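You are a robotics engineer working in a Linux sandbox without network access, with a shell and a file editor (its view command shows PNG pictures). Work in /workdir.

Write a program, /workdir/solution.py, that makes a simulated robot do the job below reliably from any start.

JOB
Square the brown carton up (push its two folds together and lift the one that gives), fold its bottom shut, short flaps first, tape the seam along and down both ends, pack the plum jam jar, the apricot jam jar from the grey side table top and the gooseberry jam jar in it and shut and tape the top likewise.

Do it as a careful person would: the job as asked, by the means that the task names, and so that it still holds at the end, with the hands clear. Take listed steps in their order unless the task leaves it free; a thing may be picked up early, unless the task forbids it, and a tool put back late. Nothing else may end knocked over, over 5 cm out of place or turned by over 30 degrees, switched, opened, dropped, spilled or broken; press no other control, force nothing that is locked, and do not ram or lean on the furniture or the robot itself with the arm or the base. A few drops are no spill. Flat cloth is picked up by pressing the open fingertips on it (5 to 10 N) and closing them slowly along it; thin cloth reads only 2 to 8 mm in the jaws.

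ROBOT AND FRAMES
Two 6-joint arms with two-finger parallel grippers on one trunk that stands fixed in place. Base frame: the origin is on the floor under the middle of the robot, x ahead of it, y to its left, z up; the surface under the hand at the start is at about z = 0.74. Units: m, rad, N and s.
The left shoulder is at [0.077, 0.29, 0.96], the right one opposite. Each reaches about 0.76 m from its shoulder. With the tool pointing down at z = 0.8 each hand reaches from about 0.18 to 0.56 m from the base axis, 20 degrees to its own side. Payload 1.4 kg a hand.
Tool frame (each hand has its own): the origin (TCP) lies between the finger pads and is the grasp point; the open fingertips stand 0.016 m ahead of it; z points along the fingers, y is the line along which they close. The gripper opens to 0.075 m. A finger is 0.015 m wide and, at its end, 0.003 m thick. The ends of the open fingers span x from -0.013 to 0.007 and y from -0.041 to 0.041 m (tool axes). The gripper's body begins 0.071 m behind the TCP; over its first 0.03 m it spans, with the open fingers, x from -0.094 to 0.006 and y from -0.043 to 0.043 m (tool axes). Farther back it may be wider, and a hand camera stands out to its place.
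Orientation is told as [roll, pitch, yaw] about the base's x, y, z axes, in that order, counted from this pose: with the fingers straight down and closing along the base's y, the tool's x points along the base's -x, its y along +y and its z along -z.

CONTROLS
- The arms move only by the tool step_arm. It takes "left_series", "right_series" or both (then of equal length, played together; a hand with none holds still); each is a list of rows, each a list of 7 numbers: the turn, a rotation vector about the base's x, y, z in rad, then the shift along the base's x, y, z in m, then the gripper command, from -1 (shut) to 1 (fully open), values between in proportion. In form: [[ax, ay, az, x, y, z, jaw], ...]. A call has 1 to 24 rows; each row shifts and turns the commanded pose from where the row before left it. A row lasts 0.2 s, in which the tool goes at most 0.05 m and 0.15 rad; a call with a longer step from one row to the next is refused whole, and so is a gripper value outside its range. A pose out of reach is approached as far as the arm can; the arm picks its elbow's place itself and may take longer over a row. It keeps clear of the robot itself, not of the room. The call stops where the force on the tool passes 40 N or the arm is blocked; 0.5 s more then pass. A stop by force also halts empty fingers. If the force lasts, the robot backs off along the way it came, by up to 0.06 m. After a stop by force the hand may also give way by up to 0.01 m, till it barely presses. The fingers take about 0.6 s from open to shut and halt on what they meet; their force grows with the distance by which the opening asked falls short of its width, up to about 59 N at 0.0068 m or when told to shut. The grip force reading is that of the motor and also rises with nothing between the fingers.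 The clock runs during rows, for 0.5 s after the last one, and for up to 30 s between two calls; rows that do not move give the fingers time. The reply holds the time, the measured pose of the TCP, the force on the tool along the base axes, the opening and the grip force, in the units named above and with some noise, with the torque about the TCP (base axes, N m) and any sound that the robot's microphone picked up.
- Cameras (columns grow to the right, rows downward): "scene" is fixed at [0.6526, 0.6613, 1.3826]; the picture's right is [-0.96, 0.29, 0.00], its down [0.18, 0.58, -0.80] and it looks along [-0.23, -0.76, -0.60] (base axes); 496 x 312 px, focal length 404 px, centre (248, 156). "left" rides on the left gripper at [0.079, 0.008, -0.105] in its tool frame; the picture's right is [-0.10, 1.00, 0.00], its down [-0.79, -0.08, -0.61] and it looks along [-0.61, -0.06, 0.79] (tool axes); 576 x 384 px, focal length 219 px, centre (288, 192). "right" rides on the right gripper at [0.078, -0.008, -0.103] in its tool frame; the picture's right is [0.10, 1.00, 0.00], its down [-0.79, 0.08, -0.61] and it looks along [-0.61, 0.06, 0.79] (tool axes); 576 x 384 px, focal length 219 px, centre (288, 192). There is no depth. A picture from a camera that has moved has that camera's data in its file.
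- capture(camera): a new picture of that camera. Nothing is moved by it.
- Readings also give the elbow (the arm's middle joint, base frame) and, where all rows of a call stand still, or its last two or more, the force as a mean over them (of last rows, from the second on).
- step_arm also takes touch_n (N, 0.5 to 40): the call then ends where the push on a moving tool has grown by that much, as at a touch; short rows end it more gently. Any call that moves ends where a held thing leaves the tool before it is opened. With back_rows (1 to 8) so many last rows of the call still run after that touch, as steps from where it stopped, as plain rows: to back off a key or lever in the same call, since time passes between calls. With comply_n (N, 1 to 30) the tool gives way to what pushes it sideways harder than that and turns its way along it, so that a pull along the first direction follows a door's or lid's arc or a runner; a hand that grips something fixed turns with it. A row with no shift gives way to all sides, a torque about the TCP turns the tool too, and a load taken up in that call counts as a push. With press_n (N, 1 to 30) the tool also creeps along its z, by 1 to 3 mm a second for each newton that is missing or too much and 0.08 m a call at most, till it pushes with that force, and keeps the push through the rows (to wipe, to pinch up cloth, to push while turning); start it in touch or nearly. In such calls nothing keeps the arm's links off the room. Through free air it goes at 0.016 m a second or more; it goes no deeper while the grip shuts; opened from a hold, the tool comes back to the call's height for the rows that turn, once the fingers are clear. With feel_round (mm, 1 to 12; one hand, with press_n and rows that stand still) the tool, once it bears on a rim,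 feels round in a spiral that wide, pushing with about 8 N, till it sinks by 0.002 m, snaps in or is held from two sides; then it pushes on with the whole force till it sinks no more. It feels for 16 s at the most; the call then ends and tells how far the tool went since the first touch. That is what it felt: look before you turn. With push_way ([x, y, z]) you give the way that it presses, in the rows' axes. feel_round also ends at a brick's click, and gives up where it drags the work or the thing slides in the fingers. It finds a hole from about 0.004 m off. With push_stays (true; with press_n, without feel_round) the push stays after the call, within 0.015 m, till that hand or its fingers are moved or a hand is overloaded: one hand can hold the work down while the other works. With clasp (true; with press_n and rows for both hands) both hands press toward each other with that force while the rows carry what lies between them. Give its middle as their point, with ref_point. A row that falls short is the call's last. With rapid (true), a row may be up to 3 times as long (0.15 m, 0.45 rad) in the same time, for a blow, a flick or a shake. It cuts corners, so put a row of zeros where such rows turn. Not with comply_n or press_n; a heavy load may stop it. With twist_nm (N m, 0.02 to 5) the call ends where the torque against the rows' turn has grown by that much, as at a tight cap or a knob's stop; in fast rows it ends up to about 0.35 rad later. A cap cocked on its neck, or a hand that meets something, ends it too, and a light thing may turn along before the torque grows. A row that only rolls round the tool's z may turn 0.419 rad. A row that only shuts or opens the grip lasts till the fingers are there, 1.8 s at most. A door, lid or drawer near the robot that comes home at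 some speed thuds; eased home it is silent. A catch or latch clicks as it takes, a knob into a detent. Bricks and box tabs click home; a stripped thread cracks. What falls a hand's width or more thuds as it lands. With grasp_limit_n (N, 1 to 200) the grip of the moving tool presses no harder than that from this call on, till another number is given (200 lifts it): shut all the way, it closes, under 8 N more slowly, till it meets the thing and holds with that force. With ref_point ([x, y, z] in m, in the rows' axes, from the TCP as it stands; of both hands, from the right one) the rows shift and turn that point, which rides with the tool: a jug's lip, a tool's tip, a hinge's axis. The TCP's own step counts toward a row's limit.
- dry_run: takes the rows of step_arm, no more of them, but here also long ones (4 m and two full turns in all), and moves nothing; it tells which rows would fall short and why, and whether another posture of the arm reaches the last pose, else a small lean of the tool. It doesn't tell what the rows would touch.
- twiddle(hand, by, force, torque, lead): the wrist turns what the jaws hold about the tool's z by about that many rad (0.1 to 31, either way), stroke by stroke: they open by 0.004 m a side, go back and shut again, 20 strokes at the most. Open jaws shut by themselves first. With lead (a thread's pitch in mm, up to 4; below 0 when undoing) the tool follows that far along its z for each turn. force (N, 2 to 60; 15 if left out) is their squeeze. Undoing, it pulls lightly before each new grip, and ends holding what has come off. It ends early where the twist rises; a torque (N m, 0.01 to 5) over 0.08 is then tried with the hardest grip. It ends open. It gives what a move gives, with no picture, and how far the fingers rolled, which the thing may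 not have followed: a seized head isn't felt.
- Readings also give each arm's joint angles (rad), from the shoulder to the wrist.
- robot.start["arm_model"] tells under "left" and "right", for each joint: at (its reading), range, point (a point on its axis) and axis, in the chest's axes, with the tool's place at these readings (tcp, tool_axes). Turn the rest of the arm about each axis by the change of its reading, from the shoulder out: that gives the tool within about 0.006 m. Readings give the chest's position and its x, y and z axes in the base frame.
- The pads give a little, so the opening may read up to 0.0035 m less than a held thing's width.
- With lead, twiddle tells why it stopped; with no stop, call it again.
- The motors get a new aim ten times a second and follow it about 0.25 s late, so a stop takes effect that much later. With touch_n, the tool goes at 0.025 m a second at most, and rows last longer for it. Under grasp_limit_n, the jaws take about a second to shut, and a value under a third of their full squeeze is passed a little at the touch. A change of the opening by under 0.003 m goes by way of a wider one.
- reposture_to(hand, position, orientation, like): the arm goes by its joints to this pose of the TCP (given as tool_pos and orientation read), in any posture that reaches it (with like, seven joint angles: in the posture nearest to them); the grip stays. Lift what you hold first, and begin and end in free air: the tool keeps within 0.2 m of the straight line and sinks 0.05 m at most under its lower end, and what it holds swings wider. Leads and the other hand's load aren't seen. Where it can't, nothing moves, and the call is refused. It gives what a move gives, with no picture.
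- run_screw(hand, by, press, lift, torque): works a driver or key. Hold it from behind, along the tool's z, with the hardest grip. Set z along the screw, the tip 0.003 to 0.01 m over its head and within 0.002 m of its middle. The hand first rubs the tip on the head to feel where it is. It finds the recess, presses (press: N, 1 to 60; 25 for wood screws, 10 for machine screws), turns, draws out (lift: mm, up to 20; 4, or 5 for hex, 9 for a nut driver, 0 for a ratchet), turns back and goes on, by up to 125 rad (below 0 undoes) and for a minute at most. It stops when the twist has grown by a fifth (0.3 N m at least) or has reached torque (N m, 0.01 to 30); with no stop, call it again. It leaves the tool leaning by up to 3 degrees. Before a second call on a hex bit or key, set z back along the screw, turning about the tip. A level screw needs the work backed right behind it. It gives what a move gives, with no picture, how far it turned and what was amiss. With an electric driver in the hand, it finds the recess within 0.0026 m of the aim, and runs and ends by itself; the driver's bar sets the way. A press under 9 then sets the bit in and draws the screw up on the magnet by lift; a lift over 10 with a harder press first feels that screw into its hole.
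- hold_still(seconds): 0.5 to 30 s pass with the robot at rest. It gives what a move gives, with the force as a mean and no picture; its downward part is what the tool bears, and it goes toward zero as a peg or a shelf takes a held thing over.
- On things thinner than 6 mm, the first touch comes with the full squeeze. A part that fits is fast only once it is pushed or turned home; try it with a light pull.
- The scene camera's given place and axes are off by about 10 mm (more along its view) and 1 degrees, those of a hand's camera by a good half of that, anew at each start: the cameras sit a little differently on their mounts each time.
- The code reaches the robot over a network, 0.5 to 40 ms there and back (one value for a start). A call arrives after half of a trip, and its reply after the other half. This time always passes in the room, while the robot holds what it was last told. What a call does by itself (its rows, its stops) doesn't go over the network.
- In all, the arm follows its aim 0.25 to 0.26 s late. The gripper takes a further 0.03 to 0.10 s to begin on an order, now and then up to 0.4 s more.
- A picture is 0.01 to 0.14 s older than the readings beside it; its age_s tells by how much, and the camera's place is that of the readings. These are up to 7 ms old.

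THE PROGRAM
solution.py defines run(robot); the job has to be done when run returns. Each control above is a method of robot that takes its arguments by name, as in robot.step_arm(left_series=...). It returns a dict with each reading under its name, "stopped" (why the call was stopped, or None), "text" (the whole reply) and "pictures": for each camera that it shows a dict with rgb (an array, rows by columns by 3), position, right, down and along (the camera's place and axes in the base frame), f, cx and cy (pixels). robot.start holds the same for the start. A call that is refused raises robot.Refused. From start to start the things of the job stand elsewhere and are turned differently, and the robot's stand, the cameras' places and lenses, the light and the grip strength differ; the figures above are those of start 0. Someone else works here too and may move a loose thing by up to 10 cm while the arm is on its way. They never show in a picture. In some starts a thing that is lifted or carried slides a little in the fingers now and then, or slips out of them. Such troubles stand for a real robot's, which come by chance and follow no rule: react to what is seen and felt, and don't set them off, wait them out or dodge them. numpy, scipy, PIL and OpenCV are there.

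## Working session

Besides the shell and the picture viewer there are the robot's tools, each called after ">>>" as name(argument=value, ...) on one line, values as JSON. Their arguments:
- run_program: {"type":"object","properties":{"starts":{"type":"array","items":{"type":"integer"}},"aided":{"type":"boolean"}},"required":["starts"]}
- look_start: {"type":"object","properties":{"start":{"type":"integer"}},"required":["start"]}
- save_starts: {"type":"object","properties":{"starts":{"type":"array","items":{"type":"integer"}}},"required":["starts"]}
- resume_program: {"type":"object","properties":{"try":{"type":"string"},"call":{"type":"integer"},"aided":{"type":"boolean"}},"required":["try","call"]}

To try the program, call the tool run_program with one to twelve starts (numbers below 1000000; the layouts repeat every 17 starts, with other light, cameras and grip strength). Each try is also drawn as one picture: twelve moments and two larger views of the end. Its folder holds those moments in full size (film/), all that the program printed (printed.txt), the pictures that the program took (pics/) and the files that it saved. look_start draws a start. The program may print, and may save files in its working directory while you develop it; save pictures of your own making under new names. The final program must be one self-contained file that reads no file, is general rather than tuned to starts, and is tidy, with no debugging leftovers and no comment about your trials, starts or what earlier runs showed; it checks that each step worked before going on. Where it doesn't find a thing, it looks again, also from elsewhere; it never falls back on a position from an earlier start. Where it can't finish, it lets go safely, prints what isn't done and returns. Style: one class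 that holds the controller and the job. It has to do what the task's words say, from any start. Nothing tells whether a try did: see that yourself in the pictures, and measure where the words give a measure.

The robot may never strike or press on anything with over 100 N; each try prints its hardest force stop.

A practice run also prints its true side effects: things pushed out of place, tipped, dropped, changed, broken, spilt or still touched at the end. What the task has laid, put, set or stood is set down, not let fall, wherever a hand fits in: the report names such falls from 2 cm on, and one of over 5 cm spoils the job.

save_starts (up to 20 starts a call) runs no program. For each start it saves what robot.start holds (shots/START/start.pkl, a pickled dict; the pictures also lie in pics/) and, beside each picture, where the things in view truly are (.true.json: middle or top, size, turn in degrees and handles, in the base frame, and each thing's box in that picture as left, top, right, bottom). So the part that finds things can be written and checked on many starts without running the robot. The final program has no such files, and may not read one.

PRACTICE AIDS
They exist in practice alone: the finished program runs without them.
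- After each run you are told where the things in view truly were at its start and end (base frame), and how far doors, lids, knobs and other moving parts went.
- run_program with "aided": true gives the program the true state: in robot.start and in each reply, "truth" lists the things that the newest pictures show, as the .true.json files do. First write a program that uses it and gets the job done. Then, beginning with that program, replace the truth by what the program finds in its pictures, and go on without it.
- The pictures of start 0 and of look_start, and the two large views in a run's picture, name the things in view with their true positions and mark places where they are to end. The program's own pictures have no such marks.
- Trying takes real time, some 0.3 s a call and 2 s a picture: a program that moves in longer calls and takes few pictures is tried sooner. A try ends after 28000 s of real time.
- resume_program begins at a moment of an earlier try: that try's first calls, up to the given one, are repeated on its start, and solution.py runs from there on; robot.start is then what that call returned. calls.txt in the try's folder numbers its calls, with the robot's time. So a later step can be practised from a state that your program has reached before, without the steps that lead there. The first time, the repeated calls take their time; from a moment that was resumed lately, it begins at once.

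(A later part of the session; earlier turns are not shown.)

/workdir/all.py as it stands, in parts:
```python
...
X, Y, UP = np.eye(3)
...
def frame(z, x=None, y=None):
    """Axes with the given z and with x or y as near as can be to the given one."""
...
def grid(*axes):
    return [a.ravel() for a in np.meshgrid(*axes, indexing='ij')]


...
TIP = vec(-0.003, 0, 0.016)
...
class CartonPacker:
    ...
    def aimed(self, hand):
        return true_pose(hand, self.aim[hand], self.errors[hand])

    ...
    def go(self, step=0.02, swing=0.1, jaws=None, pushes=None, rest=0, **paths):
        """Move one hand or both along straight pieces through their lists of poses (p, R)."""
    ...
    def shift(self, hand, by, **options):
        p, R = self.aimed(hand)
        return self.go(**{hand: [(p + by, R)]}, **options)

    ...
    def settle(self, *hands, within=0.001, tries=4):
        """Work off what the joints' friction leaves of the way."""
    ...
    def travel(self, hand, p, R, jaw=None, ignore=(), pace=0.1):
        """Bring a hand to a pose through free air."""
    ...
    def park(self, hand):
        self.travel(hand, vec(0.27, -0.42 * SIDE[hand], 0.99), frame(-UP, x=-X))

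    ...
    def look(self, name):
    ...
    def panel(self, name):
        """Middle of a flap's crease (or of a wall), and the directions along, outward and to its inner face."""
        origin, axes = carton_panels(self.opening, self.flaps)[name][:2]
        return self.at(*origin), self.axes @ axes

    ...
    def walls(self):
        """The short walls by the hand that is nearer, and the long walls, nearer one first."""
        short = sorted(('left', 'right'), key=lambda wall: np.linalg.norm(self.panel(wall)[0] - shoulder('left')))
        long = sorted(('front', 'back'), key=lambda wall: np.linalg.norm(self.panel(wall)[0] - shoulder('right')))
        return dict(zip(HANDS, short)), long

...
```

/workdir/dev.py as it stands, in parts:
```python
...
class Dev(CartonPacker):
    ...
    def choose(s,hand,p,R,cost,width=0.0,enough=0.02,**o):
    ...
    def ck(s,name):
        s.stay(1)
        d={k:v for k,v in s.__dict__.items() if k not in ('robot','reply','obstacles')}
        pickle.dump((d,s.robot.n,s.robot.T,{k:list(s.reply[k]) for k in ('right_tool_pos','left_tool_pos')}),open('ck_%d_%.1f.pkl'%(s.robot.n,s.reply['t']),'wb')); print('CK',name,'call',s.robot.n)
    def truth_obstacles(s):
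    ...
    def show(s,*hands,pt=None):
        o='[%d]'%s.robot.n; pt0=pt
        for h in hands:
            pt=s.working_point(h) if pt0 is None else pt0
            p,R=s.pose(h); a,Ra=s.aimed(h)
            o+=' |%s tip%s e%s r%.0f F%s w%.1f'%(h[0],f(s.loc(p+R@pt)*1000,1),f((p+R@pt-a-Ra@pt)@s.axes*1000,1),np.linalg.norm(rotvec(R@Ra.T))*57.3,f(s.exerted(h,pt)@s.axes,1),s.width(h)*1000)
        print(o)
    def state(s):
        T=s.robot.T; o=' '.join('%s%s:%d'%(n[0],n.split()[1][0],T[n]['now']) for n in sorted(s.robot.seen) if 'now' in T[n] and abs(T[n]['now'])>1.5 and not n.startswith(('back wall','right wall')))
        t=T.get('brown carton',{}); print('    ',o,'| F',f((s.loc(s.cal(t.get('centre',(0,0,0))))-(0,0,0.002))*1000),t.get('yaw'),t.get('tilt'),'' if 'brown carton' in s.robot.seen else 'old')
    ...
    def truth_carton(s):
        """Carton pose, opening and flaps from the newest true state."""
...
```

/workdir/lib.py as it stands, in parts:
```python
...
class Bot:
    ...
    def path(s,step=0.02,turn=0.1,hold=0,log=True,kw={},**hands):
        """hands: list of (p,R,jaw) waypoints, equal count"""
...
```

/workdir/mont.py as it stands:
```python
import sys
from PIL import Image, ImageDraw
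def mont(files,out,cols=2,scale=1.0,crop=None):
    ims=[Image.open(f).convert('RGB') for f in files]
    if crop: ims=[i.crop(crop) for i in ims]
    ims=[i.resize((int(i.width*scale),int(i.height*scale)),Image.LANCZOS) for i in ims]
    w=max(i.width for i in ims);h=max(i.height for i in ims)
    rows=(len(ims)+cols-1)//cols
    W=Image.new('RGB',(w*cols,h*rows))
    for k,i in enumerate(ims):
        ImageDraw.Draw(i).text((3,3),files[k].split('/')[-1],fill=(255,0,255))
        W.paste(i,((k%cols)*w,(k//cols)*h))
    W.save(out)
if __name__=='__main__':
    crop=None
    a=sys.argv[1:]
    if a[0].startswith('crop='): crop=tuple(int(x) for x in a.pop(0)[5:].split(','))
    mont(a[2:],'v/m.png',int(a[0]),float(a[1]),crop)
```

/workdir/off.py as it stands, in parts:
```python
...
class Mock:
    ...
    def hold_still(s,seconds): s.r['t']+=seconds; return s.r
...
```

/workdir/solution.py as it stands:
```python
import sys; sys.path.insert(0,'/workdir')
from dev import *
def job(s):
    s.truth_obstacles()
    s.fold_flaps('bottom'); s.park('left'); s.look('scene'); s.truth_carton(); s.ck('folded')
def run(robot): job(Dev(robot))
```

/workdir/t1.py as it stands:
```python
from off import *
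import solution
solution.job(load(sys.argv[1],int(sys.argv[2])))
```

```bash
cd /workdir; ls runs | tail -12; ls runs/041_start2 runs/041_start2/pics | head -60; cat runs/041_start2/printed.txt; cat shots/0/pics/*scene.true.json | head -c 5000
```

```text
030_start2
031_start2
032_start2
033_start2
034_start2
035_start2
036_start2
037_start2
038_start2
039_start2
040_start2
041_start2
runs/041_start2:
calls.txt
ck_140_273.1.pkl
ck_154_286.7.pkl
ck_191_346.6.pkl
film
film.png
pics
printed.txt
solution.py

runs/041_start2/pics:
151_left.json
151_left.png
154_left.json
154_left.png
157_left.json
157_left.png
160_left.json
160_left.png
163_left.json
163_left.png
166_left.json
166_left.png
171_right.json
171_right.png
172_scene.json
172_scene.png
181_left.json
181_left.png
185_right.json
185_right.png
186_scene.json
186_scene.png
192_scene.json
192_scene.png
195_left.json
195_left.png
200_left.json
200_left.png
206_left.json
206_left.png
210_scene.json
210_scene.png
213_left.json
213_left.png
216_left.json
216_left.png
221_left.json
221_left.png
225_scene.json
225_scene.png
short right 0.0 -0.40000000000000013 1
short left 0.6000000000000001 0.2999999999999997 -1
[117] |l tip(68.4,-103.8,58.0) e(2.6,1.9,-3.0) r1 F(-4.3,1.9,0.0) w26.3 |r tip(-88.2,-98.1,85.4) e(-3.9,0.6,0.7) r1 F(4.0,-0.6,-0.8) w26.4
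     bb:-3 lb:16 lw:83 rb:12 | F (-5,0,1) -49.0 90 
[120] |l tip(47.7,-91.6,56.5) e(2.7,2.5,-1.4) r1 F(-4.4,3.7,-0.3) w26.1 |r tip(-69.7,-90.0,87.0) e(-5.9,-2.7,-0.8) r2 F(4.3,2.1,-0.3) w26.4
     bb:-3 fb:-2 lb:44 lw:83 rb:33 | F (-5,0,1) -49.0 90 
[123] |l tip(40.2,-82.4,55.9) e(4.8,0.8,-0.5) r1 F(-4.8,6.0,-0.4) w26.1 |r tip(-55.8,-75.5,87.4) e(-1.6,1.1,-1.9) r1 F(3.3,3.0,-0.4) w26.3
     bb:-4 fb:-4 lb:57 lw:84 rb:58 | F (-5,0,1) -49.0 90 
[126] |l tip(32.8,-65.4,57.1) e(3.8,5.3,1.6) r2 F(-2.1,5.1,-0.6) w25.7 |r tip(-49.1,-58.8,83.7) e(-1.6,4.8,-6.6) r1 F(1.9,3.1,-0.3) w26.3
     bb:-5 fb:-1 ft:1 lb:79 lw:87 rb:78 | F (-8,0,-1) -49.0 90 
[129] |l tip(25.0,-47.9,59.1) e(-0.6,0.0,4.2) r1 F(-0.4,2.4,-0.6) w25.9 |r tip(-49.2,-43.7,84.8) e(-5.0,-3.1,-5.9) r1 F(0.7,2.7,0.9) w26.1
     bb:-5 lb:99 lw:87 rb:96 | F (-9,0,0) -49.0 90 
[132] |l tip(24.9,-48.9,42.9) e(-2.8,-1.0,2.1) r0 F(-0.2,2.8,0.0) w25.9 |r tip(-48.8,-43.8,84.3) e(-5.8,-3.2,1.0) r2 F(0.8,2.1,-0.2) w26.1
     bb:-5 lb:99 lw:87 rb:96 | F (-9,0,0) -49.0 90 
     truth 12 res 1.3 moved (5,-7,0) (0.0,-0.1,1.7) open 87.2 rb:53 bb:-5 lb:99
CK half call 140
[146] |l tip(47.8,-36.9,42.3) e(12.5,11.2,0.4) r3 F(-1.4,1.4,-0.3) w25.2 |r tip(-20.2,-53.1,94.1) e(-14.7,-8.3,-1.4) r2 F(1.5,4.9,0.8) w74.4
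     bb:-5 lb:113 lw:87 rb:81 | F (10,0,-2) -51.0 90 
[150] |l tip(74.8,-133.3,32.3) e(-1.3,0.8,0.6) r0 F(-0.1,0.0,-0.2) w26.0 |r tip(-13.3,-41.4,92.4) e(-7.8,3.4,-3.1) r2 F(1.6,3.1,-0.7) w75.0
     truth 11 res 1.2 moved (-12,12,0) (0.1,0.0,-2.1) open 87.6 rb:98 bb:-5 lb:64
CK short call 154
long 1.2999999999999998 1 0.025
[158] |l tip(58.2,-94.3,1.9) e(-0.7,0.3,-0.2) r0 F(3.3,-2.0,-0.3) w2.6 |r tip(-26.2,-40.8,95.3) e(-7.9,3.9,-2.9) r2 F(1.6,3.0,-0.8) w75.0
     bb:-5 lb:64 lw:87 rb:99 | F (0,0,-1) -51.0 90 
[160] |l tip(48.7,-116.7,57.8) e(-10.1,-42.0,17.5) r17 F(-2.3,7.0,-2.8) w9.7 |r tip(-29.2,-46.2,112.3) e(-10.9,-1.5,14.1) r4 F(1.9,2.2,-3.6) w74.6
     bb:-5 fb:14 lb:66 lw:92 rb:105 | F (-1,-28,20) -59.0 103 
   [163] STOP stopped in row 8 (right hand): the force on the tool passed its limit at 40 N (the readings are from after the stop); the commanded pose is now the measured one
      gaps right {'carton': -5, 'arm': 7} (0.63,0.61,1.14,0.96,1.67,0.14)
   [165] left hand out of reach, approached as far as the arm can: row 8 (row 8: joint 4 at its end (1 is at the shoulder); short by 0.004 m and 0.052 rad)
      gaps left {'carton': 4} (0.34,0.48,2.49,-1.51,0.75,1.24)
[165] |l tip(46.3,-113.0,45.9) e(0.0,0.0,0.0) r0 F(0.0,0.0,0.0) w2.6
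     bb:-5 lb:64 lw:88 rb:61 | F (17,-71,-56) -67.0 154 
     bb:-3 fb:-6 lb:64 rb:61 | F (44,-27,-51) -44.0 178 
long 0.9999999999999999 -1 0.025
[175] |l tip(53.5,-94.0,147.6) e(-0.6,-4.1,1.7) r1 F(-3.7,3.5,1.0) w0.0 |r tip(-214.3,-118.1,-306.0) e(5.8,-2.2,-3.0) r1 F(-1.0,1.2,0.1) w74.9
     bb:-3 bt:1 fb:-6 lb:64 rb:61 | F (44,-27,-51) -44.0 178 
[177] |l tip(63.5,-53.0,110.0) e(9.4,19.0,-1.6) r5 F(4.0,-3.7,-2.1) w0.0 |r tip(-214.3,-118.1,-306.0) e(5.8,-2.2,-3.0) r1 F(-1.0,1.2,0.1) w74.9
     bb:-3 bt:1 fb:-6 lb:64 rb:61 | F (44,-27,-51) -44.0 178 
[180] |l tip(54.8,-57.6,106.6) e(0.7,-3.8,2.2) r1 F(3.1,0.6,-2.0) w0.0
     fb:3 lb:64 rb:61 | F (36,-26,-46) -44.0 180 
     bb:-2 fb:-1 lb:64 lw:87 rb:61 | F (39,-27,-52) -43.0 179 
     truth 10 res 1.2 moved (-63,1,29) (-58.6,67.2,6.2) open 87.4 rb:61 lb:64 fb:-1 bb:45
CK folded call 191
{"time_s": 0.0, "things": [{"name": "brown carton", "centre": [0.425, -0.12, 0.742], "size": [0.2, 0.096, 0.004], "yaw": -135.0, "tilt": 0, "foot_top_z": [0.74, 0.743], "box": [200, 188, 238, 203]}, {"name": "plum jam jar", "centre": [0.693, 0.174, 0.771], "size": [0.051, 0.051, 0.062], "yaw": -81.0, "tilt": 0, "foot_top_z": [0.74, 0.802], "box": [120, 266, 155, 311]}, {"name": "brown carton inside", "top": [0.395, -0.09, 0.813], "size": [0.188, 0.128], "yaw": -135.0}, {"name": "apricot jam jar", "centre": [0.568, 0.063, 0.771], "size": [0.051, 0.051, 0.062], "yaw": 64.0, "tilt": 0, "foot_top_z": [0.74, 0.802], "box": [183, 208, 210, 247]}, {"name": "gooseberry jam jar", "centre": [0.657, -0.061, 0.771], "size": [0.051, 0.051, 0.062], "yaw": 150.0, "tilt": 0, "foot_top_z": [0.74, 0.802], "box": [132, 179, 159, 214]}, {"name": "brown carton back bottom flap", "centre": [0.267, -0.159, 0.751], "handles": [[0.225, -0.162, 0.751]], "moves":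 "turns", "axis": [-0.71, -0.7, 0.0], "pivot": [0.292, -0.184, 0.751], "now": 0.0, "shut_open": [90.0, 0.0], "box": [265, 128, 318, 174]}, {"name": "brown carton back wall", "centre": [0.326, -0.218, 0.751], "moves": "turns", "axis": [-0.7, 0.71, 0.0], "pivot": [0.255, -0.289, 0.749], "now": 178.0, "shut_open": [90.0, 0.0], "box": [230, 119, 295, 166]}, {"name": "brown carton front bottom flap", "centre": [0.366, -0.06, 0.742], "handles": [[0.37, -0.018, 0.742]], "moves": "turns", "axis": [0.71, 0.7, 0.0], "pivot": [0.391, -0.086, 0.742], "now": 0.0, "shut_open": [90.0, 0.0], "box": [238, 164, 299, 212]}, {"name": "brown carton left bottom flap", "centre": [0.39, -0.042, 0.748], "handles": [[0.355, -0.038, 0.749]], "moves": "turns", "axis": [-0.71, -0.7, 0.03], "pivot": [0.415, -0.067, 0.748], "now": 0.0, "shut_open": [90.0, 0.0], "box": [236, 166, 288, 211]}, {"name": "brown carton left wall", "centre": [0.446, -0.099, 0.748], "moves": "turns", "axis": [-0.7, 0.71, 0.0], "pivot": [0.397, -0.148, 0.749], "now": 2.0, "shut_open": [90.0, 0.0], "box": [202, 155, 263, 201]}, {"name": "brown carton back top flap", "centre": [0.385, -0.278, 0.751], "handles": [[0.404, -0.297, 0.751]], "moves": "turns", "axis": [0.71, 0.7, 0.0], "pivot": [0.36, -0.252, 0.751], "now": 0.0, "shut_open": [90.0, 0.0], "box": [208, 114, 264, 154]}, {"name": "brown carton front top flap", "centre": [0.484, -0.179, 0.742], "handles": [[0.503, -0.199, 0.742]], "moves": "turns", "axis": [-0.71, -0.7, 0.0], "pivot": [0.459, -0.154, 0.742], "now": 0.0, "shut_open": [90.0, 0.0], "box": [177, 148, 230, 188]}, {"name": "brown carton left top flap", "centre": [0.503, -0.155, 0.748], "handles": [[0.522, -0.175, 0.748]], "moves": "turns", "axis": [0.71, 0.7, -0.03], "pivot": [0.478, -0.13, 0.748], "now": 0.0, "shut_open":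 [90.0, 0.0], "box": [178, 148, 231, 187]}, {"name": "red tape gun", "centre": [0.247, -0.416, 0.769], "size": [0.307, 0.125, 0.058], "yaw": -40.0, "tilt": 0, "foot_top_z": [0.74, 0.798], "handles": [[0.164, -0.369, 0.769]], "box": [229, 74, 313, 112]}, {"name": "carton leaflet", "centre": [0.632, -0.392, 0.873], "size": [0.42, 0.193, 0.265], "yaw": -135.0, "tilt": 0, "foot_top_z": [0.74, 1.005], "box": [43, 13, 211, 180]}]}
```

View /workdir/start0/pics/000_scene.png

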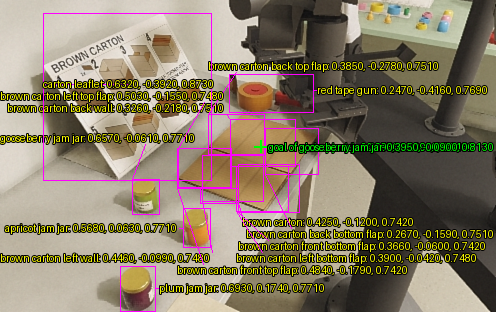

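```bash
cd /workdir; grep -ohE "(lb|rb|lt|rt|fb|bb|ft|bt):1[0-9][0-9]" runs/*/printed.txt | sort | uniq -c | sort -k2 | tail -30; for r in 026 027 028 029 030 031 032 033 034 035 037 038 039; do echo == $r; head -c 700 runs/${r}_*/solution.py | tail -c 500; done 2>/dev/null | head -150
```

```text
      1 lb:102
      1 lb:113
      1 rb:104
      1 rb:105
== 026
diag([1.,-1,-1]); roller=A@(ROLLER-grip); s.held[h]['point']=roller
    def pose(at,alpha,d=u):
        e=np.cross(d,UP); Xg=-(np.cos(alpha)*d+np.sin(alpha)*UP); R=frame(-e,x=Xg)@A.T
        return at-R@roller,R
    al=1.4; top=0.013+0.012
    def rep(): s.show(h); print('      give',f(s.give(h)*1000),s.reply[h+'_ft_force'])
    x=-0.22
    for F in (4,7,11):
        s.go(right=[pose(s.at(x,0,top+0.01),al),pose(s.at(x,0,top),al)],step=0.005); s.stay(4,pushes={h:-F*UP}); rep()
        for k in ra== 027
diag([1.,-1,-1]); roller=A@(ROLLER-grip); s.held[h]['point']=roller
    s.shift('left',0.1*UP,pushes={'left':0*UP}); s.park('left')
    R=leaning(0.6,0.5,1.0); at=vec(0.42,0.02,0.86); 
    c=[(a,t,r) for a in np.arange(-3,3,.3) for t in (0,.3,.6,.9,1.2,1.5) for r in np.arange(-3,3,.3)]; Rs=leaning(*np.array(c).T)
    def show(Gwant,sights):
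        R=Gwant@A.T; s.travel(h,at-R@roller,R); s.settle(h); p,R=s.pose(h); G=R@A; nose=p+R@roller
        for want in sights:
            P,Rl,q=s.viewpoint== 028
diag([1.,-1,-1]); roller=A@(ROLLER-grip); s.held[h]['point']=roller
    def pose(at,alpha,d=u):
        e=np.cross(d,UP); Xg=-(np.cos(alpha)*d+np.sin(alpha)*UP); R=frame(-e,x=Xg)@A.T
        return at-R@roller,R
    def rep(): s.show(h)
    def stroke(p0,d,al,F=5,L=0.06):
        s.travel(h,*pose(p0+0.03*UP,al,d))
        s.go(right=[pose(p0,al,d)],step=0.005); s.stay(10,pushes={h:-F*UP}); rep()
        for k in (1,2):
            s.go(right=[pose(p0+d*L*k/2,al,d)],step=0.005); rep()
        s.s== 029
diag([1.,-1,-1]); roller=A@(ROLLER-grip); s.held[h]['point']=roller
    def pose(at,alpha,d=u):
        e=np.cross(d,UP); Xg=-(np.cos(alpha)*d+np.sin(alpha)*UP); R=frame(-e,x=Xg)@A.T
        return at-R@roller,R
    def rep(): s.show(h)
    def stroke(p0,d,al,F=5,L=0.06):
        s.travel(h,*pose(p0+0.03*UP,al,d))
        s.go(right=[pose(p0,al,d)],step=0.005); s.stay(10,pushes={h:-F*UP}); rep()
        for k in (1,2):
            s.go(right=[pose(p0+d*L*k/2,al,d)],step=0.005); rep()
        s.s== 030
import sys; sys.path.insert(0,'/workdir')
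from dev import *
def run(robot):
    s=Dev(robot); o,a=s.truth_flat(); s.gauge=(s.axes@a.T,s.origin-s.axes@a.T@o); u,v=s.axes[:,0],s.axes[:,1]
    s.drag_flat(-0.065*u+0.0*v,0.0); o=s.origin
    print(s.refit_flat([s.look_at('right',s.at(-0.07,0,0))]),f(s.loc(o)*1000,1)); s.state(); s.truth_obstacles(); s.ck('dragged')
    s.square_up(); s.look('scene'); s.truth_carton(); s.park('left'); s.ck('squared')
== 031
import sys; sys.path.insert(0,'/workdir')
from dev import *
def run(robot):
    s=Dev(robot); o,a=s.truth_flat(); s.gauge=(s.axes@a.T,s.origin-s.axes@a.T@o); u,v=s.axes[:,0],s.axes[:,1]
    s.drag_flat(-0.075*u+0.0*v,0.0); o=s.origin
    print(s.refit_flat([s.look_at('right',s.at(-0.07,0,0))]),f(s.loc(o)*1000,1)); s.state(); s.truth_obstacles(); s.ck('dragged')
    s.square_up(); s.look('scene'); s.truth_carton(); s.park('left'); s.ck('squared')
== 032
import sys; sys.path.insert(0,'/workdir')
from dev import *
def run(robot):
    s=Dev(robot); o,a=s.truth_flat(); s.gauge=(s.axes@a.T,s.origin-s.axes@a.T@o); u,v=s.axes[:,0],s.axes[:,1]
    s.square_up(slide=0.07); s.look('scene'); s.truth_carton(); s.park('left'); s.ck('squared')
== 033
import sys; sys.path.insert(0,'/workdir')
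from dev import *
def run(robot):
    s=Dev(robot); o,a=s.truth_flat(); s.gauge=(s.axes@a.T,s.origin-s.axes@a.T@o); u,v=s.axes[:,0],s.axes[:,1]
    s.square_up(slide=0.07); s.look('scene'); s.truth_carton(); s.park('left'); s.ck('squared')
== 034
import sys; sys.path.insert(0,'/workdir')
from dev import *
def run(robot):
    s=Dev(robot); o,a=s.truth_flat(); s.gauge=(s.axes@a.T,s.origin-s.axes@a.T@o); u,v=s.axes[:,0],s.axes[:,1]
    s.square_up(); s.look('scene'); s.truth_carton(); s.truth_obstacles(); s.travel('left',vec(0.2,0.5,0.95),frame(-UP,x=-X)); s.ck('squared')
    s.stand_up('bottom',vec(0.42,0.02),np.radians(128)); s.park('right'); s.look('scene'); s.truth_carton(); s.ck('standing')
== 035
ing(rng.uniform(-3.14,3.14),1.5*np.sqrt(rng.uniform()),rng.uniform(-3.14,3.14)); p=tip
            if joint_margin(solve_arm(h,p,R))>0.15: return p,R
    def rows(poses,jaw):
        o=[]
        for (p0,R0),(p1,R1) in zip(poses,poses[1:]): o.append([*map(float,rotvec(R1@R0.T)),*map(float,p1-p0),jaw])
        return o
    k=0
    while len(out)<260:
        c=vec(rng.uniform(0.38,0.52),rng.uniform(-0.1,0.1),rng.uniform(0.85,0.95))
        a=rand('left',c+rng.normal(size=3)*0.04); b=rand('right',== 037
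=[-12,0,10,20,40,60,75,90,105,120,135]
    P=s.plan_fold(names,np.radians(A))
    for h in HANDS: s.travel(h,*P[h][0],jaw=-1.0)
    s.settle(*HANDS)
    for a,b in ((1,3),(3,4),(4,5),(5,6),(6,8),(8,10),(10,11)):
        s.go(**{h:P[h][a:b] for h in HANDS},step=0.005); print(A[b-1],end=' '); s.show(*HANDS); s.look('left'); s.look('right'); s.state()
    s.ck('pressed')
    for k in (8,7,6,5,4):
        s.go(**{h:P[h][k:k+1] for h in HANDS},step=0.008); print(A[k],end=' '); s.show(*HANDS); s.look(== 038
,90,100]
    P=s.plan_fold(names,np.radians(A),{'left':[-0.008],'right':[-0.008]})
    for h in HANDS: s.travel(h,P[h][0][0]+0.035*UP,P[h][0][1],jaw=0.026/0.0375-1)
    s.go(**{h:P[h][:1] for h in HANDS},step=0.007)
    def rep(k):
        print(A[k],end=' ')
        for h in HANDS:
            p,R=s.pose(h); c,ax=s.panel(names[h]); t=(p+R@s.tips[h]-c)@ax; F=s.exerted(h,s.tips[h])@ax
            print('|',h[0],'along %.0f r %.0f ang %.0f'%(t[0]*1000,np.hypot(t[1],t[2])*1000,np.degrees(np.arctan2== 039
]; ax=ax*(1,-1 if names[h][1]=='bottom' else 1,1); t=(p+R@s.tips[h]-c)@ax; F=s.exerted(h,s.tips[h])@ax
        print('|',h[0],'al %.0f r %.0f a %.0f'%(t[0]*1000,np.hypot(t[1],t[2])*1000,np.degrees(np.arctan2(t[2],t[1]))),'F',f(F,1),'T %.2f'%(t[1]*F[2]-t[2]*F[1]),end=' ')
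    s.look('left'); s.state()
def job(s):
    s.truth_obstacles()
    for h in HANDS: s.shift(h,-0.06*s.aimed(h)[1][:,2]+0.02*UP,pushes={h:np.zeros(3)}) if 0 else None
    s.go(**{h:[(s.aimed(h)[0]+0.05*UP+0.03*unit((s.aimed(h)[
```

```bash
cd /workdir; grep -lE "(lb|rb|lt|rt|fb|bb|ft|bt):1[1-9][0-9]" runs/*/printed.txt; grep -hE -B2 -A3 "(lb|rb|lt|rt|fb|bb|ft|bt):1[1-9][0-9]" runs/0[0-3]*/printed.txt | cut -c1-220 | head -70
```

```text
runs/041_start2/printed.txt
```

```bash
cd /workdir; cat > solution.py <<'EOF'
import sys; sys.path.insert(0,'/workdir')
from dev import *
def pinch(s,h,name,last,hold):
    along,_,inward=s.panel(name[0])[1].T; crease=s.panel(name)[0]
    sideways,flip,aside=grid(np.arange(-0.3,0.31,0.1),(-1,1),(0.035,))
    R=frame(np.tan(sideways)[:,None]*along-UP,y=flip[:,None]*inward)
    ang=np.radians([40,55,70,85,100,115,130,140,last]); r=np.array([.065,.06,.06,.06,.06,.058,.055,.052,.05])
    inner=r*np.sin(ang); z=r*np.cos(ang)+0.003; w=np.minimum(0.075,inner+0.004+np.array([1,1,1,1,1,.01,.004,0,0]))
    side=np.sign(R[:,:,0]@along)*aside
    p=crease+(inner-w/2+0.002)[:,None]*inward+z[:,None]*UP+(side[:,None]*along-R@TIP)[:,None]
    i=s.choose(h,p,R[:,None],np.abs(sideways),width=0.075,ignore=['carton'])
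    print('pinch',sideways[i],flip[i]); p,R=p[i],R[i]
    s.travel(h,p[0]+0.02*UP,R,jaw=1.0); s.go(**{h:[(p[0],R)]},step=0.008); s.settle(h)
    s.go(**{h:[(x,R) for x in p[1:5]]},step=0.005,pushes={h:-3*UP}); s.show(h); s.look(h); s.state()
    for k in range(5,9):
        s.go(**{h:[(p[k],R)]},step=0.005,jaws={h:w[k]/0.0375-1},pushes={h:-(3 if k<7 else 1.5)*UP},rest=1); s.show(h); s.look(h); s.state()
    s.look('scene'); s.state()
    if hold: s.robot.hold_still(seconds=hold)
    s.go(**{h:[(p[4],R)]},step=0.008,jaws={h:1.0},pushes={h:0*UP}); s.look(h); s.state()
    s.go(**{h:[(p[0]+0.03*UP,R)]},step=0.012); s.look(h); s.state()
def job(s):
    s.truth_obstacles(); short,long=s.walls()
    s.shift('left',0.03*UP-0.07*s.aimed('left')[1][:,2],step=0.012,pushes={'left':0*UP}); s.shift('right',0.05*UP); s.park('left'); s.look('scene'); s.truth_carton(); s.ck('both55')
    pinch(s,'right',(short['right'],'bottom'),155,0)
    s.robot.hold_still(seconds=20); s.look('scene'); s.truth_carton()
    pinch(s,'right',(short['left'],'bottom'),155,20)
    s.robot.hold_still(seconds=20); s.look('scene'); s.truth_carton(); s.ck('pinched')
def run(robot): job(Dev(robot))
EOF
python3 t1.py 041 140
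```

```text
Traceback (most recent call last):
  File "/workdir/t1.py", line 3, in <module>
    solution.job(load(sys.argv[1],int(sys.argv[2])))
    ~~~~~~~~~~~~^^^^^^^^^^^^^^^^^^^^^^^^^^^^^^^^^^^^
  File "/workdir/solution.py", line 23, in job
    s.shift('left',0.03*UP-0.07*s.aimed('left')[1][:,2],step=0.012,pushes={'left':0*UP}); s.shift('right',0.05*UP); s.park('left'); s.look('scene'); s.truth_carton(); s.ck('both55')
                                                                                          ~~~~~~~^^^^^^^^^^^^^^^^^
  File "/workdir/all.py", line 441, in shift
    return self.go(**{hand: [(p + by, R)]}, **options)
           ~~~~~~~^^^^^^^^^^^^^^^^^^^^^^^^^^^^^^^^^^^^
  File "/workdir/all.py", line 435, in go
    raise Unfinished(f'the {h} arm does not reach that far')
dev.Unfinished: the right arm does not reach that far
```

```bash
cd /workdir; sed -i "s/ s.shift('right',0.05\*UP); s.park/ s.park/; s/s.travel(h,p\[0\]+0.02\*UP,R,jaw=1.0)/s.travel(h,p[0]+0.005*UP,R,jaw=1.0,ignore=['carton'])/; s/(p\[0\]+0.03\*UP,R)/(p[0]+0.005*UP,R)/" solution.py; python3 t1.py 041 140
```

```text
pinch -0.3 1
pinch 0.2 -1
```

>>> resume_program(try="041_start2", call=140, aided=true)

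```text
start 2: the program ran to its end; ended at 388 s after 66 calls; force stops 0; side effects: none; picture: runs/042_start2/film.png
truly, at the start (base frame, m): plum jam jar middle [0.383, 0.275, 0.771], turned 109.0 degrees; brown carton inside top [0.395, 0.121, 0.813], turned -103.0 degrees; apricot jam jar middle [0.593, 0.385, 0.771], turned 123.0 degrees; gooseberry jam jar middle [0.34, 0.402, 0.771], turned 23.0 degrees; brown carton back bottom flap middle [0.323, -0.006, 0.751], turned to 0.0 degrees (shut 90.0, open 0.0); brown carton right bottom flap middle [0.32, -0.036, 0.744], turned to -0.0 degrees (shut 90.0, open 0.0); brown carton back wall middle [0.404, -0.025, 0.751], turned to 178.0 degrees (shut 90.0, open 0.0); brown carton right wall middle [0.398, -0.055, 0.744], turned to 2.0 degrees (shut 90.0, open 0.0); brown carton front bottom flap middle [0.355, 0.13, 0.742], turned to 0.0 degrees (shut 90.0, open 0.0); brown carton left bottom flap middle [0.365, 0.158, 0.748], turned to 0.0 degrees (shut 90.0, open 0.0); brown carton back top flap middle [0.486, -0.044, 0.751], turned to 0.0 degrees (shut 90.0, open 0.0); brown carton right top flap middle [0.475, -0.073, 0.744], turned to -0.0 degrees (shut 90.0, open 0.0); brown carton left wall middle [0.443, 0.14, 0.748], turned to 2.0 degrees (shut 90.0, open 0.0); brown carton front top flap middle [0.518, 0.092, 0.742], turned to 0.0 degrees (shut 90.0, open 0.0); brown carton left top flap middle [0.521, 0.122, 0.748], turned to 0.0 degrees (shut 90.0, open 0.0); red tape gun middle [0.439, -0.239, 0.769], turned 8.0 degrees
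truly, at the end (base frame, m): brown carton middle [0.392, -0.066, 0.859], turned -51.0 degrees; plum jam jar middle [0.389, 0.307, 0.771], turned 109.0 degrees; brown carton inside top [0.448, -0.02, 0.901], turned -51.0 degrees; apricot jam jar middle [0.593, 0.385, 0.771], turned 123.0 degrees; gooseberry jam jar middle [0.34, 0.402, 0.771], turned 23.0 degrees; brown carton left bottom flap middle [0.407, 0.028, 0.901], turned to 94.1 degrees (shut 90.0, open 0.0); brown carton front bottom flap middle [0.392, -0.066, 0.943], turned to -1.4 degrees (shut 90.0, open 0.0); brown carton left wall middle [0.385, 0.056, 0.859], turned to 87.2 degrees (shut 90.0, open 0.0); brown carton back bottom flap middle [0.51, 0.023, 0.943], turned to -5.5 degrees (shut 90.0, open 0.0); brown carton right bottom flap middle [0.493, -0.073, 0.905], turned to 86.8 degrees (shut 90.0, open 0.0); brown carton back wall middle [0.507, 0.02, 0.859], turned to 92.8 degrees (shut 90.0, open 0.0); brown carton left top flap middle [0.386, 0.056, 0.779], turned to 1.3 degrees (shut 90.0, open 0.0); brown carton front top flap middle [0.393, -0.065, 0.775], turned to 1.0 degrees (shut 90.0, open 0.0); brown carton right wall middle [0.515, -0.101, 0.859], turned to 87.2 degrees (shut 90.0, open 0.0); brown carton back top flap middle [0.507, 0.02, 0.775], turned to 1.0 degrees (shut 90.0, open 0.0); brown carton right top flap middle [0.514, -0.101, 0.779], turned to -0.0 degrees (shut 90.0, open 0.0)
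truly, parts that move: brown carton back bottom flap turns from 90 (shut) to 0 (open) degrees: 0 at the start, -5.5 to 0 on the way, -5.5 at the end; brown carton right bottom flap turns from 90 (shut) to 0 (open) degrees: -0 at the start, -0 to 154.2 on the way, 86.8 at the end; brown carton back wall turns from 90 (shut) to 0 (open) degrees: 178 at the start, 92.7 to 178 on the way, 92.8 at the end; brown carton right wall turns from 90 (shut) to 0 (open) degrees: 2 at the start, 2 to 87.3 on the way, 87.2 at the end; brown carton front bottom flap turns from 90 (shut) to 0 (open) degrees: 0 at the start, -4.6 to 0.7 on the way, -1.4 at the end; brown carton left bottom flap turns from 90 (shut) to 0 (open) degrees: 0 at the start, 0 to 153.6 on the way, 94.1 at the end; brown carton back top flap turns from 90 (shut) to 0 (open) degrees: 0 at the start, 0 to 1.1 on the way, 1 at the end; brown carton right top flap turns from 90 (shut) to 0 (open) degrees: -0 at the start, -0 to -0 on the way, -0 at the end
     truth 12 res 1.3 moved (-8,5,0) (0.0,0.1,-1.0) open 87.0 rb:53 bb:-5 lb:58
CK both55 call 144
pinch -0.3 1
[151] |r tip(-81.0,-32.4,37.9) e(-0.7,4.2,-2.1) r1 F(0.2,1.6,-0.5) w74.7
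     bb:-5 lb:58 lw:87 rb:105 | F (0,0,1) -50.0 90 
[154] |r tip(-81.7,-19.5,36.5) e(0.9,3.0,-3.5) r1 F(-0.1,2.0,-0.2) w66.8
     bb:-5 fb:-1 lb:57 lw:87 rb:116 | F (-1,0,-1) -50.0 90 
[157] |r tip(-83.5,-8.5,36.1) e(1.3,3.2,-3.7) r1 F(-0.1,2.0,-0.2) w49.9
     bb:-5 lb:57 lw:86 rb:129 | F (-1,0,-2) -51.0 90 
[160] |r tip(-86.2,-5.0,36.8) e(0.9,2.2,-2.9) r0 F(-0.1,0.6,-0.3) w37.4
     bb:-5 lb:57 lw:87 rb:141 | F (2,0,-3) -50.0 90 
[163] |r tip(-89.5,-1.7,37.3) e(3.7,0.0,-2.1) r1 F(-0.6,1.3,-0.1) w25.2
     bb:-5 lb:57 lw:86 rb:154 | F (5,0,-3) -49.0 90 
     bb:-5 lb:57 lw:86 rb:154 | F (5,0,-3) -49.0 90 
     bb:-5 lb:57 lw:87 rb:102 | F (-4,0,-6) -49.0 90 
     bb:-5 lb:57 lw:87 rb:102 | F (-4,0,-6) -49.0 90 
     truth 12 res 1.3 moved (-2,-6,0) (0.0,0.0,1.4) open 87.2 rb:102 bb:-5 lb:57
pinch 0.2 -1
[181] |r tip(78.6,-32.1,36.2) e(1.9,4.5,-1.6) r0 F(-0.5,0.3,-0.8) w74.9
     bb:-5 lb:105 lw:87 rb:87 | F (0,0,0) -49.0 90 
[184] |r tip(80.3,-19.1,35.5) e(1.3,3.4,-2.5) r1 F(-0.2,1.5,-0.3) w67.0
     bb:-5 lb:116 lw:87 rb:87 | F (3,0,0) -49.0 90 
[187] |r tip(80.5,-8.9,34.3) e(-0.7,2.7,-3.8) r1 F(0.0,1.6,-0.2) w50.1
     bb:-5 lb:128 lw:87 rb:86 | F (3,0,-1) -50.0 90 
[190] |r tip(82.1,-6.6,34.4) e(-1.4,0.6,-3.8) r1 F(0.3,1.6,0.3) w37.1
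     bb:-5 lb:139 lw:87 rb:86 | F (-2,0,-1) -49.0 90 
[193] |r tip(84.7,-2.2,34.9) e(-5.0,-0.5,-3.6) r1 F(0.8,0.7,-0.1) w25.4
     bb:-5 lb:153 lw:87 rb:86 | F (-6,0,0) -49.0 90 
     bb:-5 lb:153 lw:87 rb:86 | F (-6,0,0) -49.0 90 
     bb:-5 lb:102 lw:87 rb:86 | F (1,0,-2) -51.0 90 
     bb:-5 lb:94 lw:87 rb:86 | F (1,0,-2) -51.0 90 
     truth 12 res 1.3 moved (-2,0,0) (0.0,0.0,-2.0) open 87.2 rb:86 bb:-5 lb:94
CK pinched call 206
```

```bash
cd /workdir; cat runs/024_start2/solution.py; echo ------; cat runs/025_start2/solution.py; cat runs/025_start2/printed.txt | tail -20; echo -----; cat runs/027_start2/solution.py | tail -12; ls runs/027_start2/pics
```

```text
import sys; sys.path.insert(0,'/workdir')
from dev import *
def run(robot):
    s=Dev(robot); h='right'; s.begin(); s.ck('cal')
    c,G=s.truth_gun(); print(c,[k for k in s.robot.T if 'leaf' in k]); o,a=s.truth_flat(); c=c+(s.origin-o)
    g=c+G@vec(-0.055,-0.018,0.0); R=frame(-UP,x=-G[:,0])
    s.travel(h,g+0.07*UP,R,jaw=0.5); s.look(h); s.go(right=[(g-0.005*UP,R)],step=0.012); s.settle(h)
    s.stay(6,jaws={h:-1}); print('w',s.width(h),s.reply[h+'_grip_force'],f(s.give(h)*1000)); s.look(h)
    s.shift(h,0.06*UP,step=0.008); s.look(h); s.look('scene'); s.gunstate(); print('w',s.width(h),f(s.give(h)*1000),s.reply[h+'_ft_force'],s.reply[h+'_wrist_torque'])
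    s.robot.hold_still(seconds=5); s.look('scene'); s.gunstate()
    s.ck('lifted')
    R2=frame(-UP,x=Y); s.go(right=[(g+0.055*UP,R2)]); s.look('scene'); s.gunstate(); s.go(right=[(g-0.004*UP,R2)],step=0.008)
    s.stay(4,jaws={h:0.5}); s.shift(h,0.08*UP); s.look(h); s.look('scene'); s.gunstate(); s.ck('turned')
------
import sys; sys.path.insert(0,'/workdir')
from dev import *
ROLLER=vec(0.142,-0.05,0)
def run(robot):
    s=Dev(robot); h='right'; u,v=s.axes[:,0],s.axes[:,1]
    p,R=s.pose(h); G=turn(UP*(-np.pi/2-0.028)); c=vec(0.4065,-0.3375,0.769)
    view=s.look(h); t=s.robot.T['red tape gun']; c=vec(*t['centre']); c=c+turn(-0.028*UP)@(c-vec(.436,.112,.769))-(c-vec(.436,.112,.769))+vec(-0.0045,-0.0085,0)
    print('tcp in gun',f((p-c)@G*1000))
    grip=vec(-0.042,-0.018,-0.006); R=frame(-UP,x=G[:,0]); g=c+G@grip
    s.travel(h,g+0.08*UP,R,jaw=0.5); s.look(h); s.go(right=[(g,R)],step=0.012); s.settle(h); print(f(s.give(h)*1000))
    s.stay(6,jaws={h:-1}); print('w',s.width(h),f(s.give(h)*1000)); s.look(h); s.gunstate()
    A=R.T@G; roller=A@(ROLLER-grip)
    s.held[h]={'weight':4.0,'middle':A@(vec(0.03,-0.005,0)-grip),'balls':np.array([[*(A@(vec(x,y,0)-grip)),r] for x,y,r in ((0.035,0.007,0.06),(0.135,-0.045,0.03),(-0.14,-0.018,0.02),(-0.1,-0.018,0.02))])}
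    del s.obstacles['gun']
    s.shift(h,0.08*UP,step=0.008); s.look(h); s.gunstate(); print('give',f(s.give(h)*1000),'err',f((s.joints(h)-s.aim[h])*1000))
    def pose(at,alpha,d=u):
        e=np.cross(d,UP); Xg=-(np.cos(alpha)*d+np.sin(alpha)*UP); R=frame(-e,x=Xg)@A.T
        return at-R@roller,R
    Rl=leaning(-0.6,0.5,0); s.travel('left',s.at(0.05,-0.02,0.04)-Rl@TIP,Rl,jaw=1); s.shift('left',-0.028*UP,step=0.006); s.stay(3,pushes={'left':-8*UP})
    al=1.4; top=0.013+0.012
    s.travel(h,*pose(s.at(-0.21,0.0,top+0.03),al)); s.settle(h); s.look('scene'); s.look('left'); s.gunstate(); s.ck('upright')
    def rep(): s.show(h,pt=roller); print('      give',f(s.give(h)*1000),s.reply[h+'_ft_force'])
    rep()
    for z in (0.01,0.0,-0.004,-0.008):
        s.go(right=[pose(s.at(-0.21,0,top+z),al)],step=0.005); rep()
    for x in (-0.2,-0.18,-0.15,-0.12):
        s.go(right=[pose(s.at(x,0,top-0.008),al)],step=0.006); rep()
    s.look('scene'); s.look('left'); s.look('right'); s.gunstate(); s.ck('rolled')
    for z in (0.01,0.03,0.06):
        s.go(right=[pose(s.at(-0.12+z,0,top+z),al)],step=0.006); rep()
    s.look('scene'); s.look('left'); s.look('right'); s.gunstate()
      give (0,-4,-10,-24,1,-12) [-1.1, -1.2, -0.1]
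[118] |r tip(-202.0,4.4,25.0) e(8.0,4.4,8.0) r2 F(-0.6,-1.1,1.7) w21.8
      give (1,-1,-7,-10,1,-12) [-0.9, -0.8, -0.6]
[119] |r tip(-193.2,5.2,25.2) e(6.8,5.2,8.2) r2 F(-0.2,-1.3,1.0) w21.8
      give (7,-4,-13,7,6,-2) [0.5, -1.2, -1.4]
[120] |r tip(-173.7,3.7,25.4) e(6.3,3.7,8.4) r2 F(-0.3,-0.7,1.6) w21.8
      give (5,0,-12,-7,0,-6) [-1.2, -1.3, -2.0]
[121] |r tip(-143.0,3.7,24.9) e(7.0,3.7,7.9) r2 F(-0.8,-1.3,2.9) w21.8
      give (7,0,-14,-12,7,-10) [-0.6, -3.3, -1.3]
[122] |r tip(-112.3,4.0,25.7) e(7.7,4.0,8.7) r2 F(-0.9,-1.5,3.3) w21.8
      give (8,-1,-9,-19,3,-14) [-1.3, -2.0, -4.8]
     gun (406,-26,911) -99.0 91 [[0.411, 0.004, 1.002]] 
CK rolled call 128
[129] |r tip(-110.7,2.6,34.7) e(-0.6,2.6,-0.3) r0 F(-0.9,-1.9,4.2) w21.8
      give (9,-28,-21,-20,11,-6) [0.2, 1.5, -8.8]
[130] |r tip(-89.9,1.8,54.8) e(0.2,1.7,-0.2) r0 F(-0.9,-1.4,3.9) w21.8
      give (7,-21,-26,-15,12,-6) [-0.9, -4.0, -6.5]
[131] |r tip(-58.0,2.4,85.9) e(2.0,2.4,0.9) r1 F(-0.7,-1.4,2.7) w21.8
      give (6,-15,-29,2,13,1) [-1.8, -2.4, -3.9]
     gun (418,30,972) -100.0 90 [[0.425, 0.062, 1.062]] 
-----
    R=leaning(0.6,0.5,1.0); at=vec(0.42,0.02,0.86); 
    c=[(a,t,r) for a in np.arange(-3,3,.3) for t in (0,.3,.6,.9,1.2,1.5) for r in np.arange(-3,3,.3)]; Rs=leaning(*np.array(c).T)
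    def show(Gwant,sights):
        R=Gwant@A.T; s.travel(h,at-R@roller,R); s.settle(h); p,R=s.pose(h); G=R@A; nose=p+R@roller
        for want in sights:
            P,Rl,q=s.viewpoints('left',nose+G@vec(-0.01,0.01,0),(0.10,0.17),count=60000,steep=-0.2)
            cam=P+Rl@s.mount['left'][0]; d=unit(cam-nose)@G; i=(d@unit(want)).argmax(); print('from',f(d[i],2))
            s.travel('left',P[i],Rl[i]); view=s.look('left'); s.gunstate()
            pickle.dump((view,nose,G),open('nose_%d.pkl'%s.robot.n,'wb'))
        s.park('left')
    show(turn(UP*1.3),[vec(0,0,1),vec(1,0,0.6),vec(0.3,1,0.5),vec(0.3,-1,0.5)])
    s.look('scene')
155_left.json
155_left.png
160_left.json
160_left.png
164_left.json
164_left.png
169_left.json
169_left.png
172_scene.json
172_scene.png
```

```bash
cd /workdir; python3 mont.py 2 1.4 runs/027_start2/pics/155_left.png runs/027_start2/pics/160_left.png runs/027_start2/pics/164_left.png runs/027_start2/pics/169_left.png
```

```text
(no output)
```

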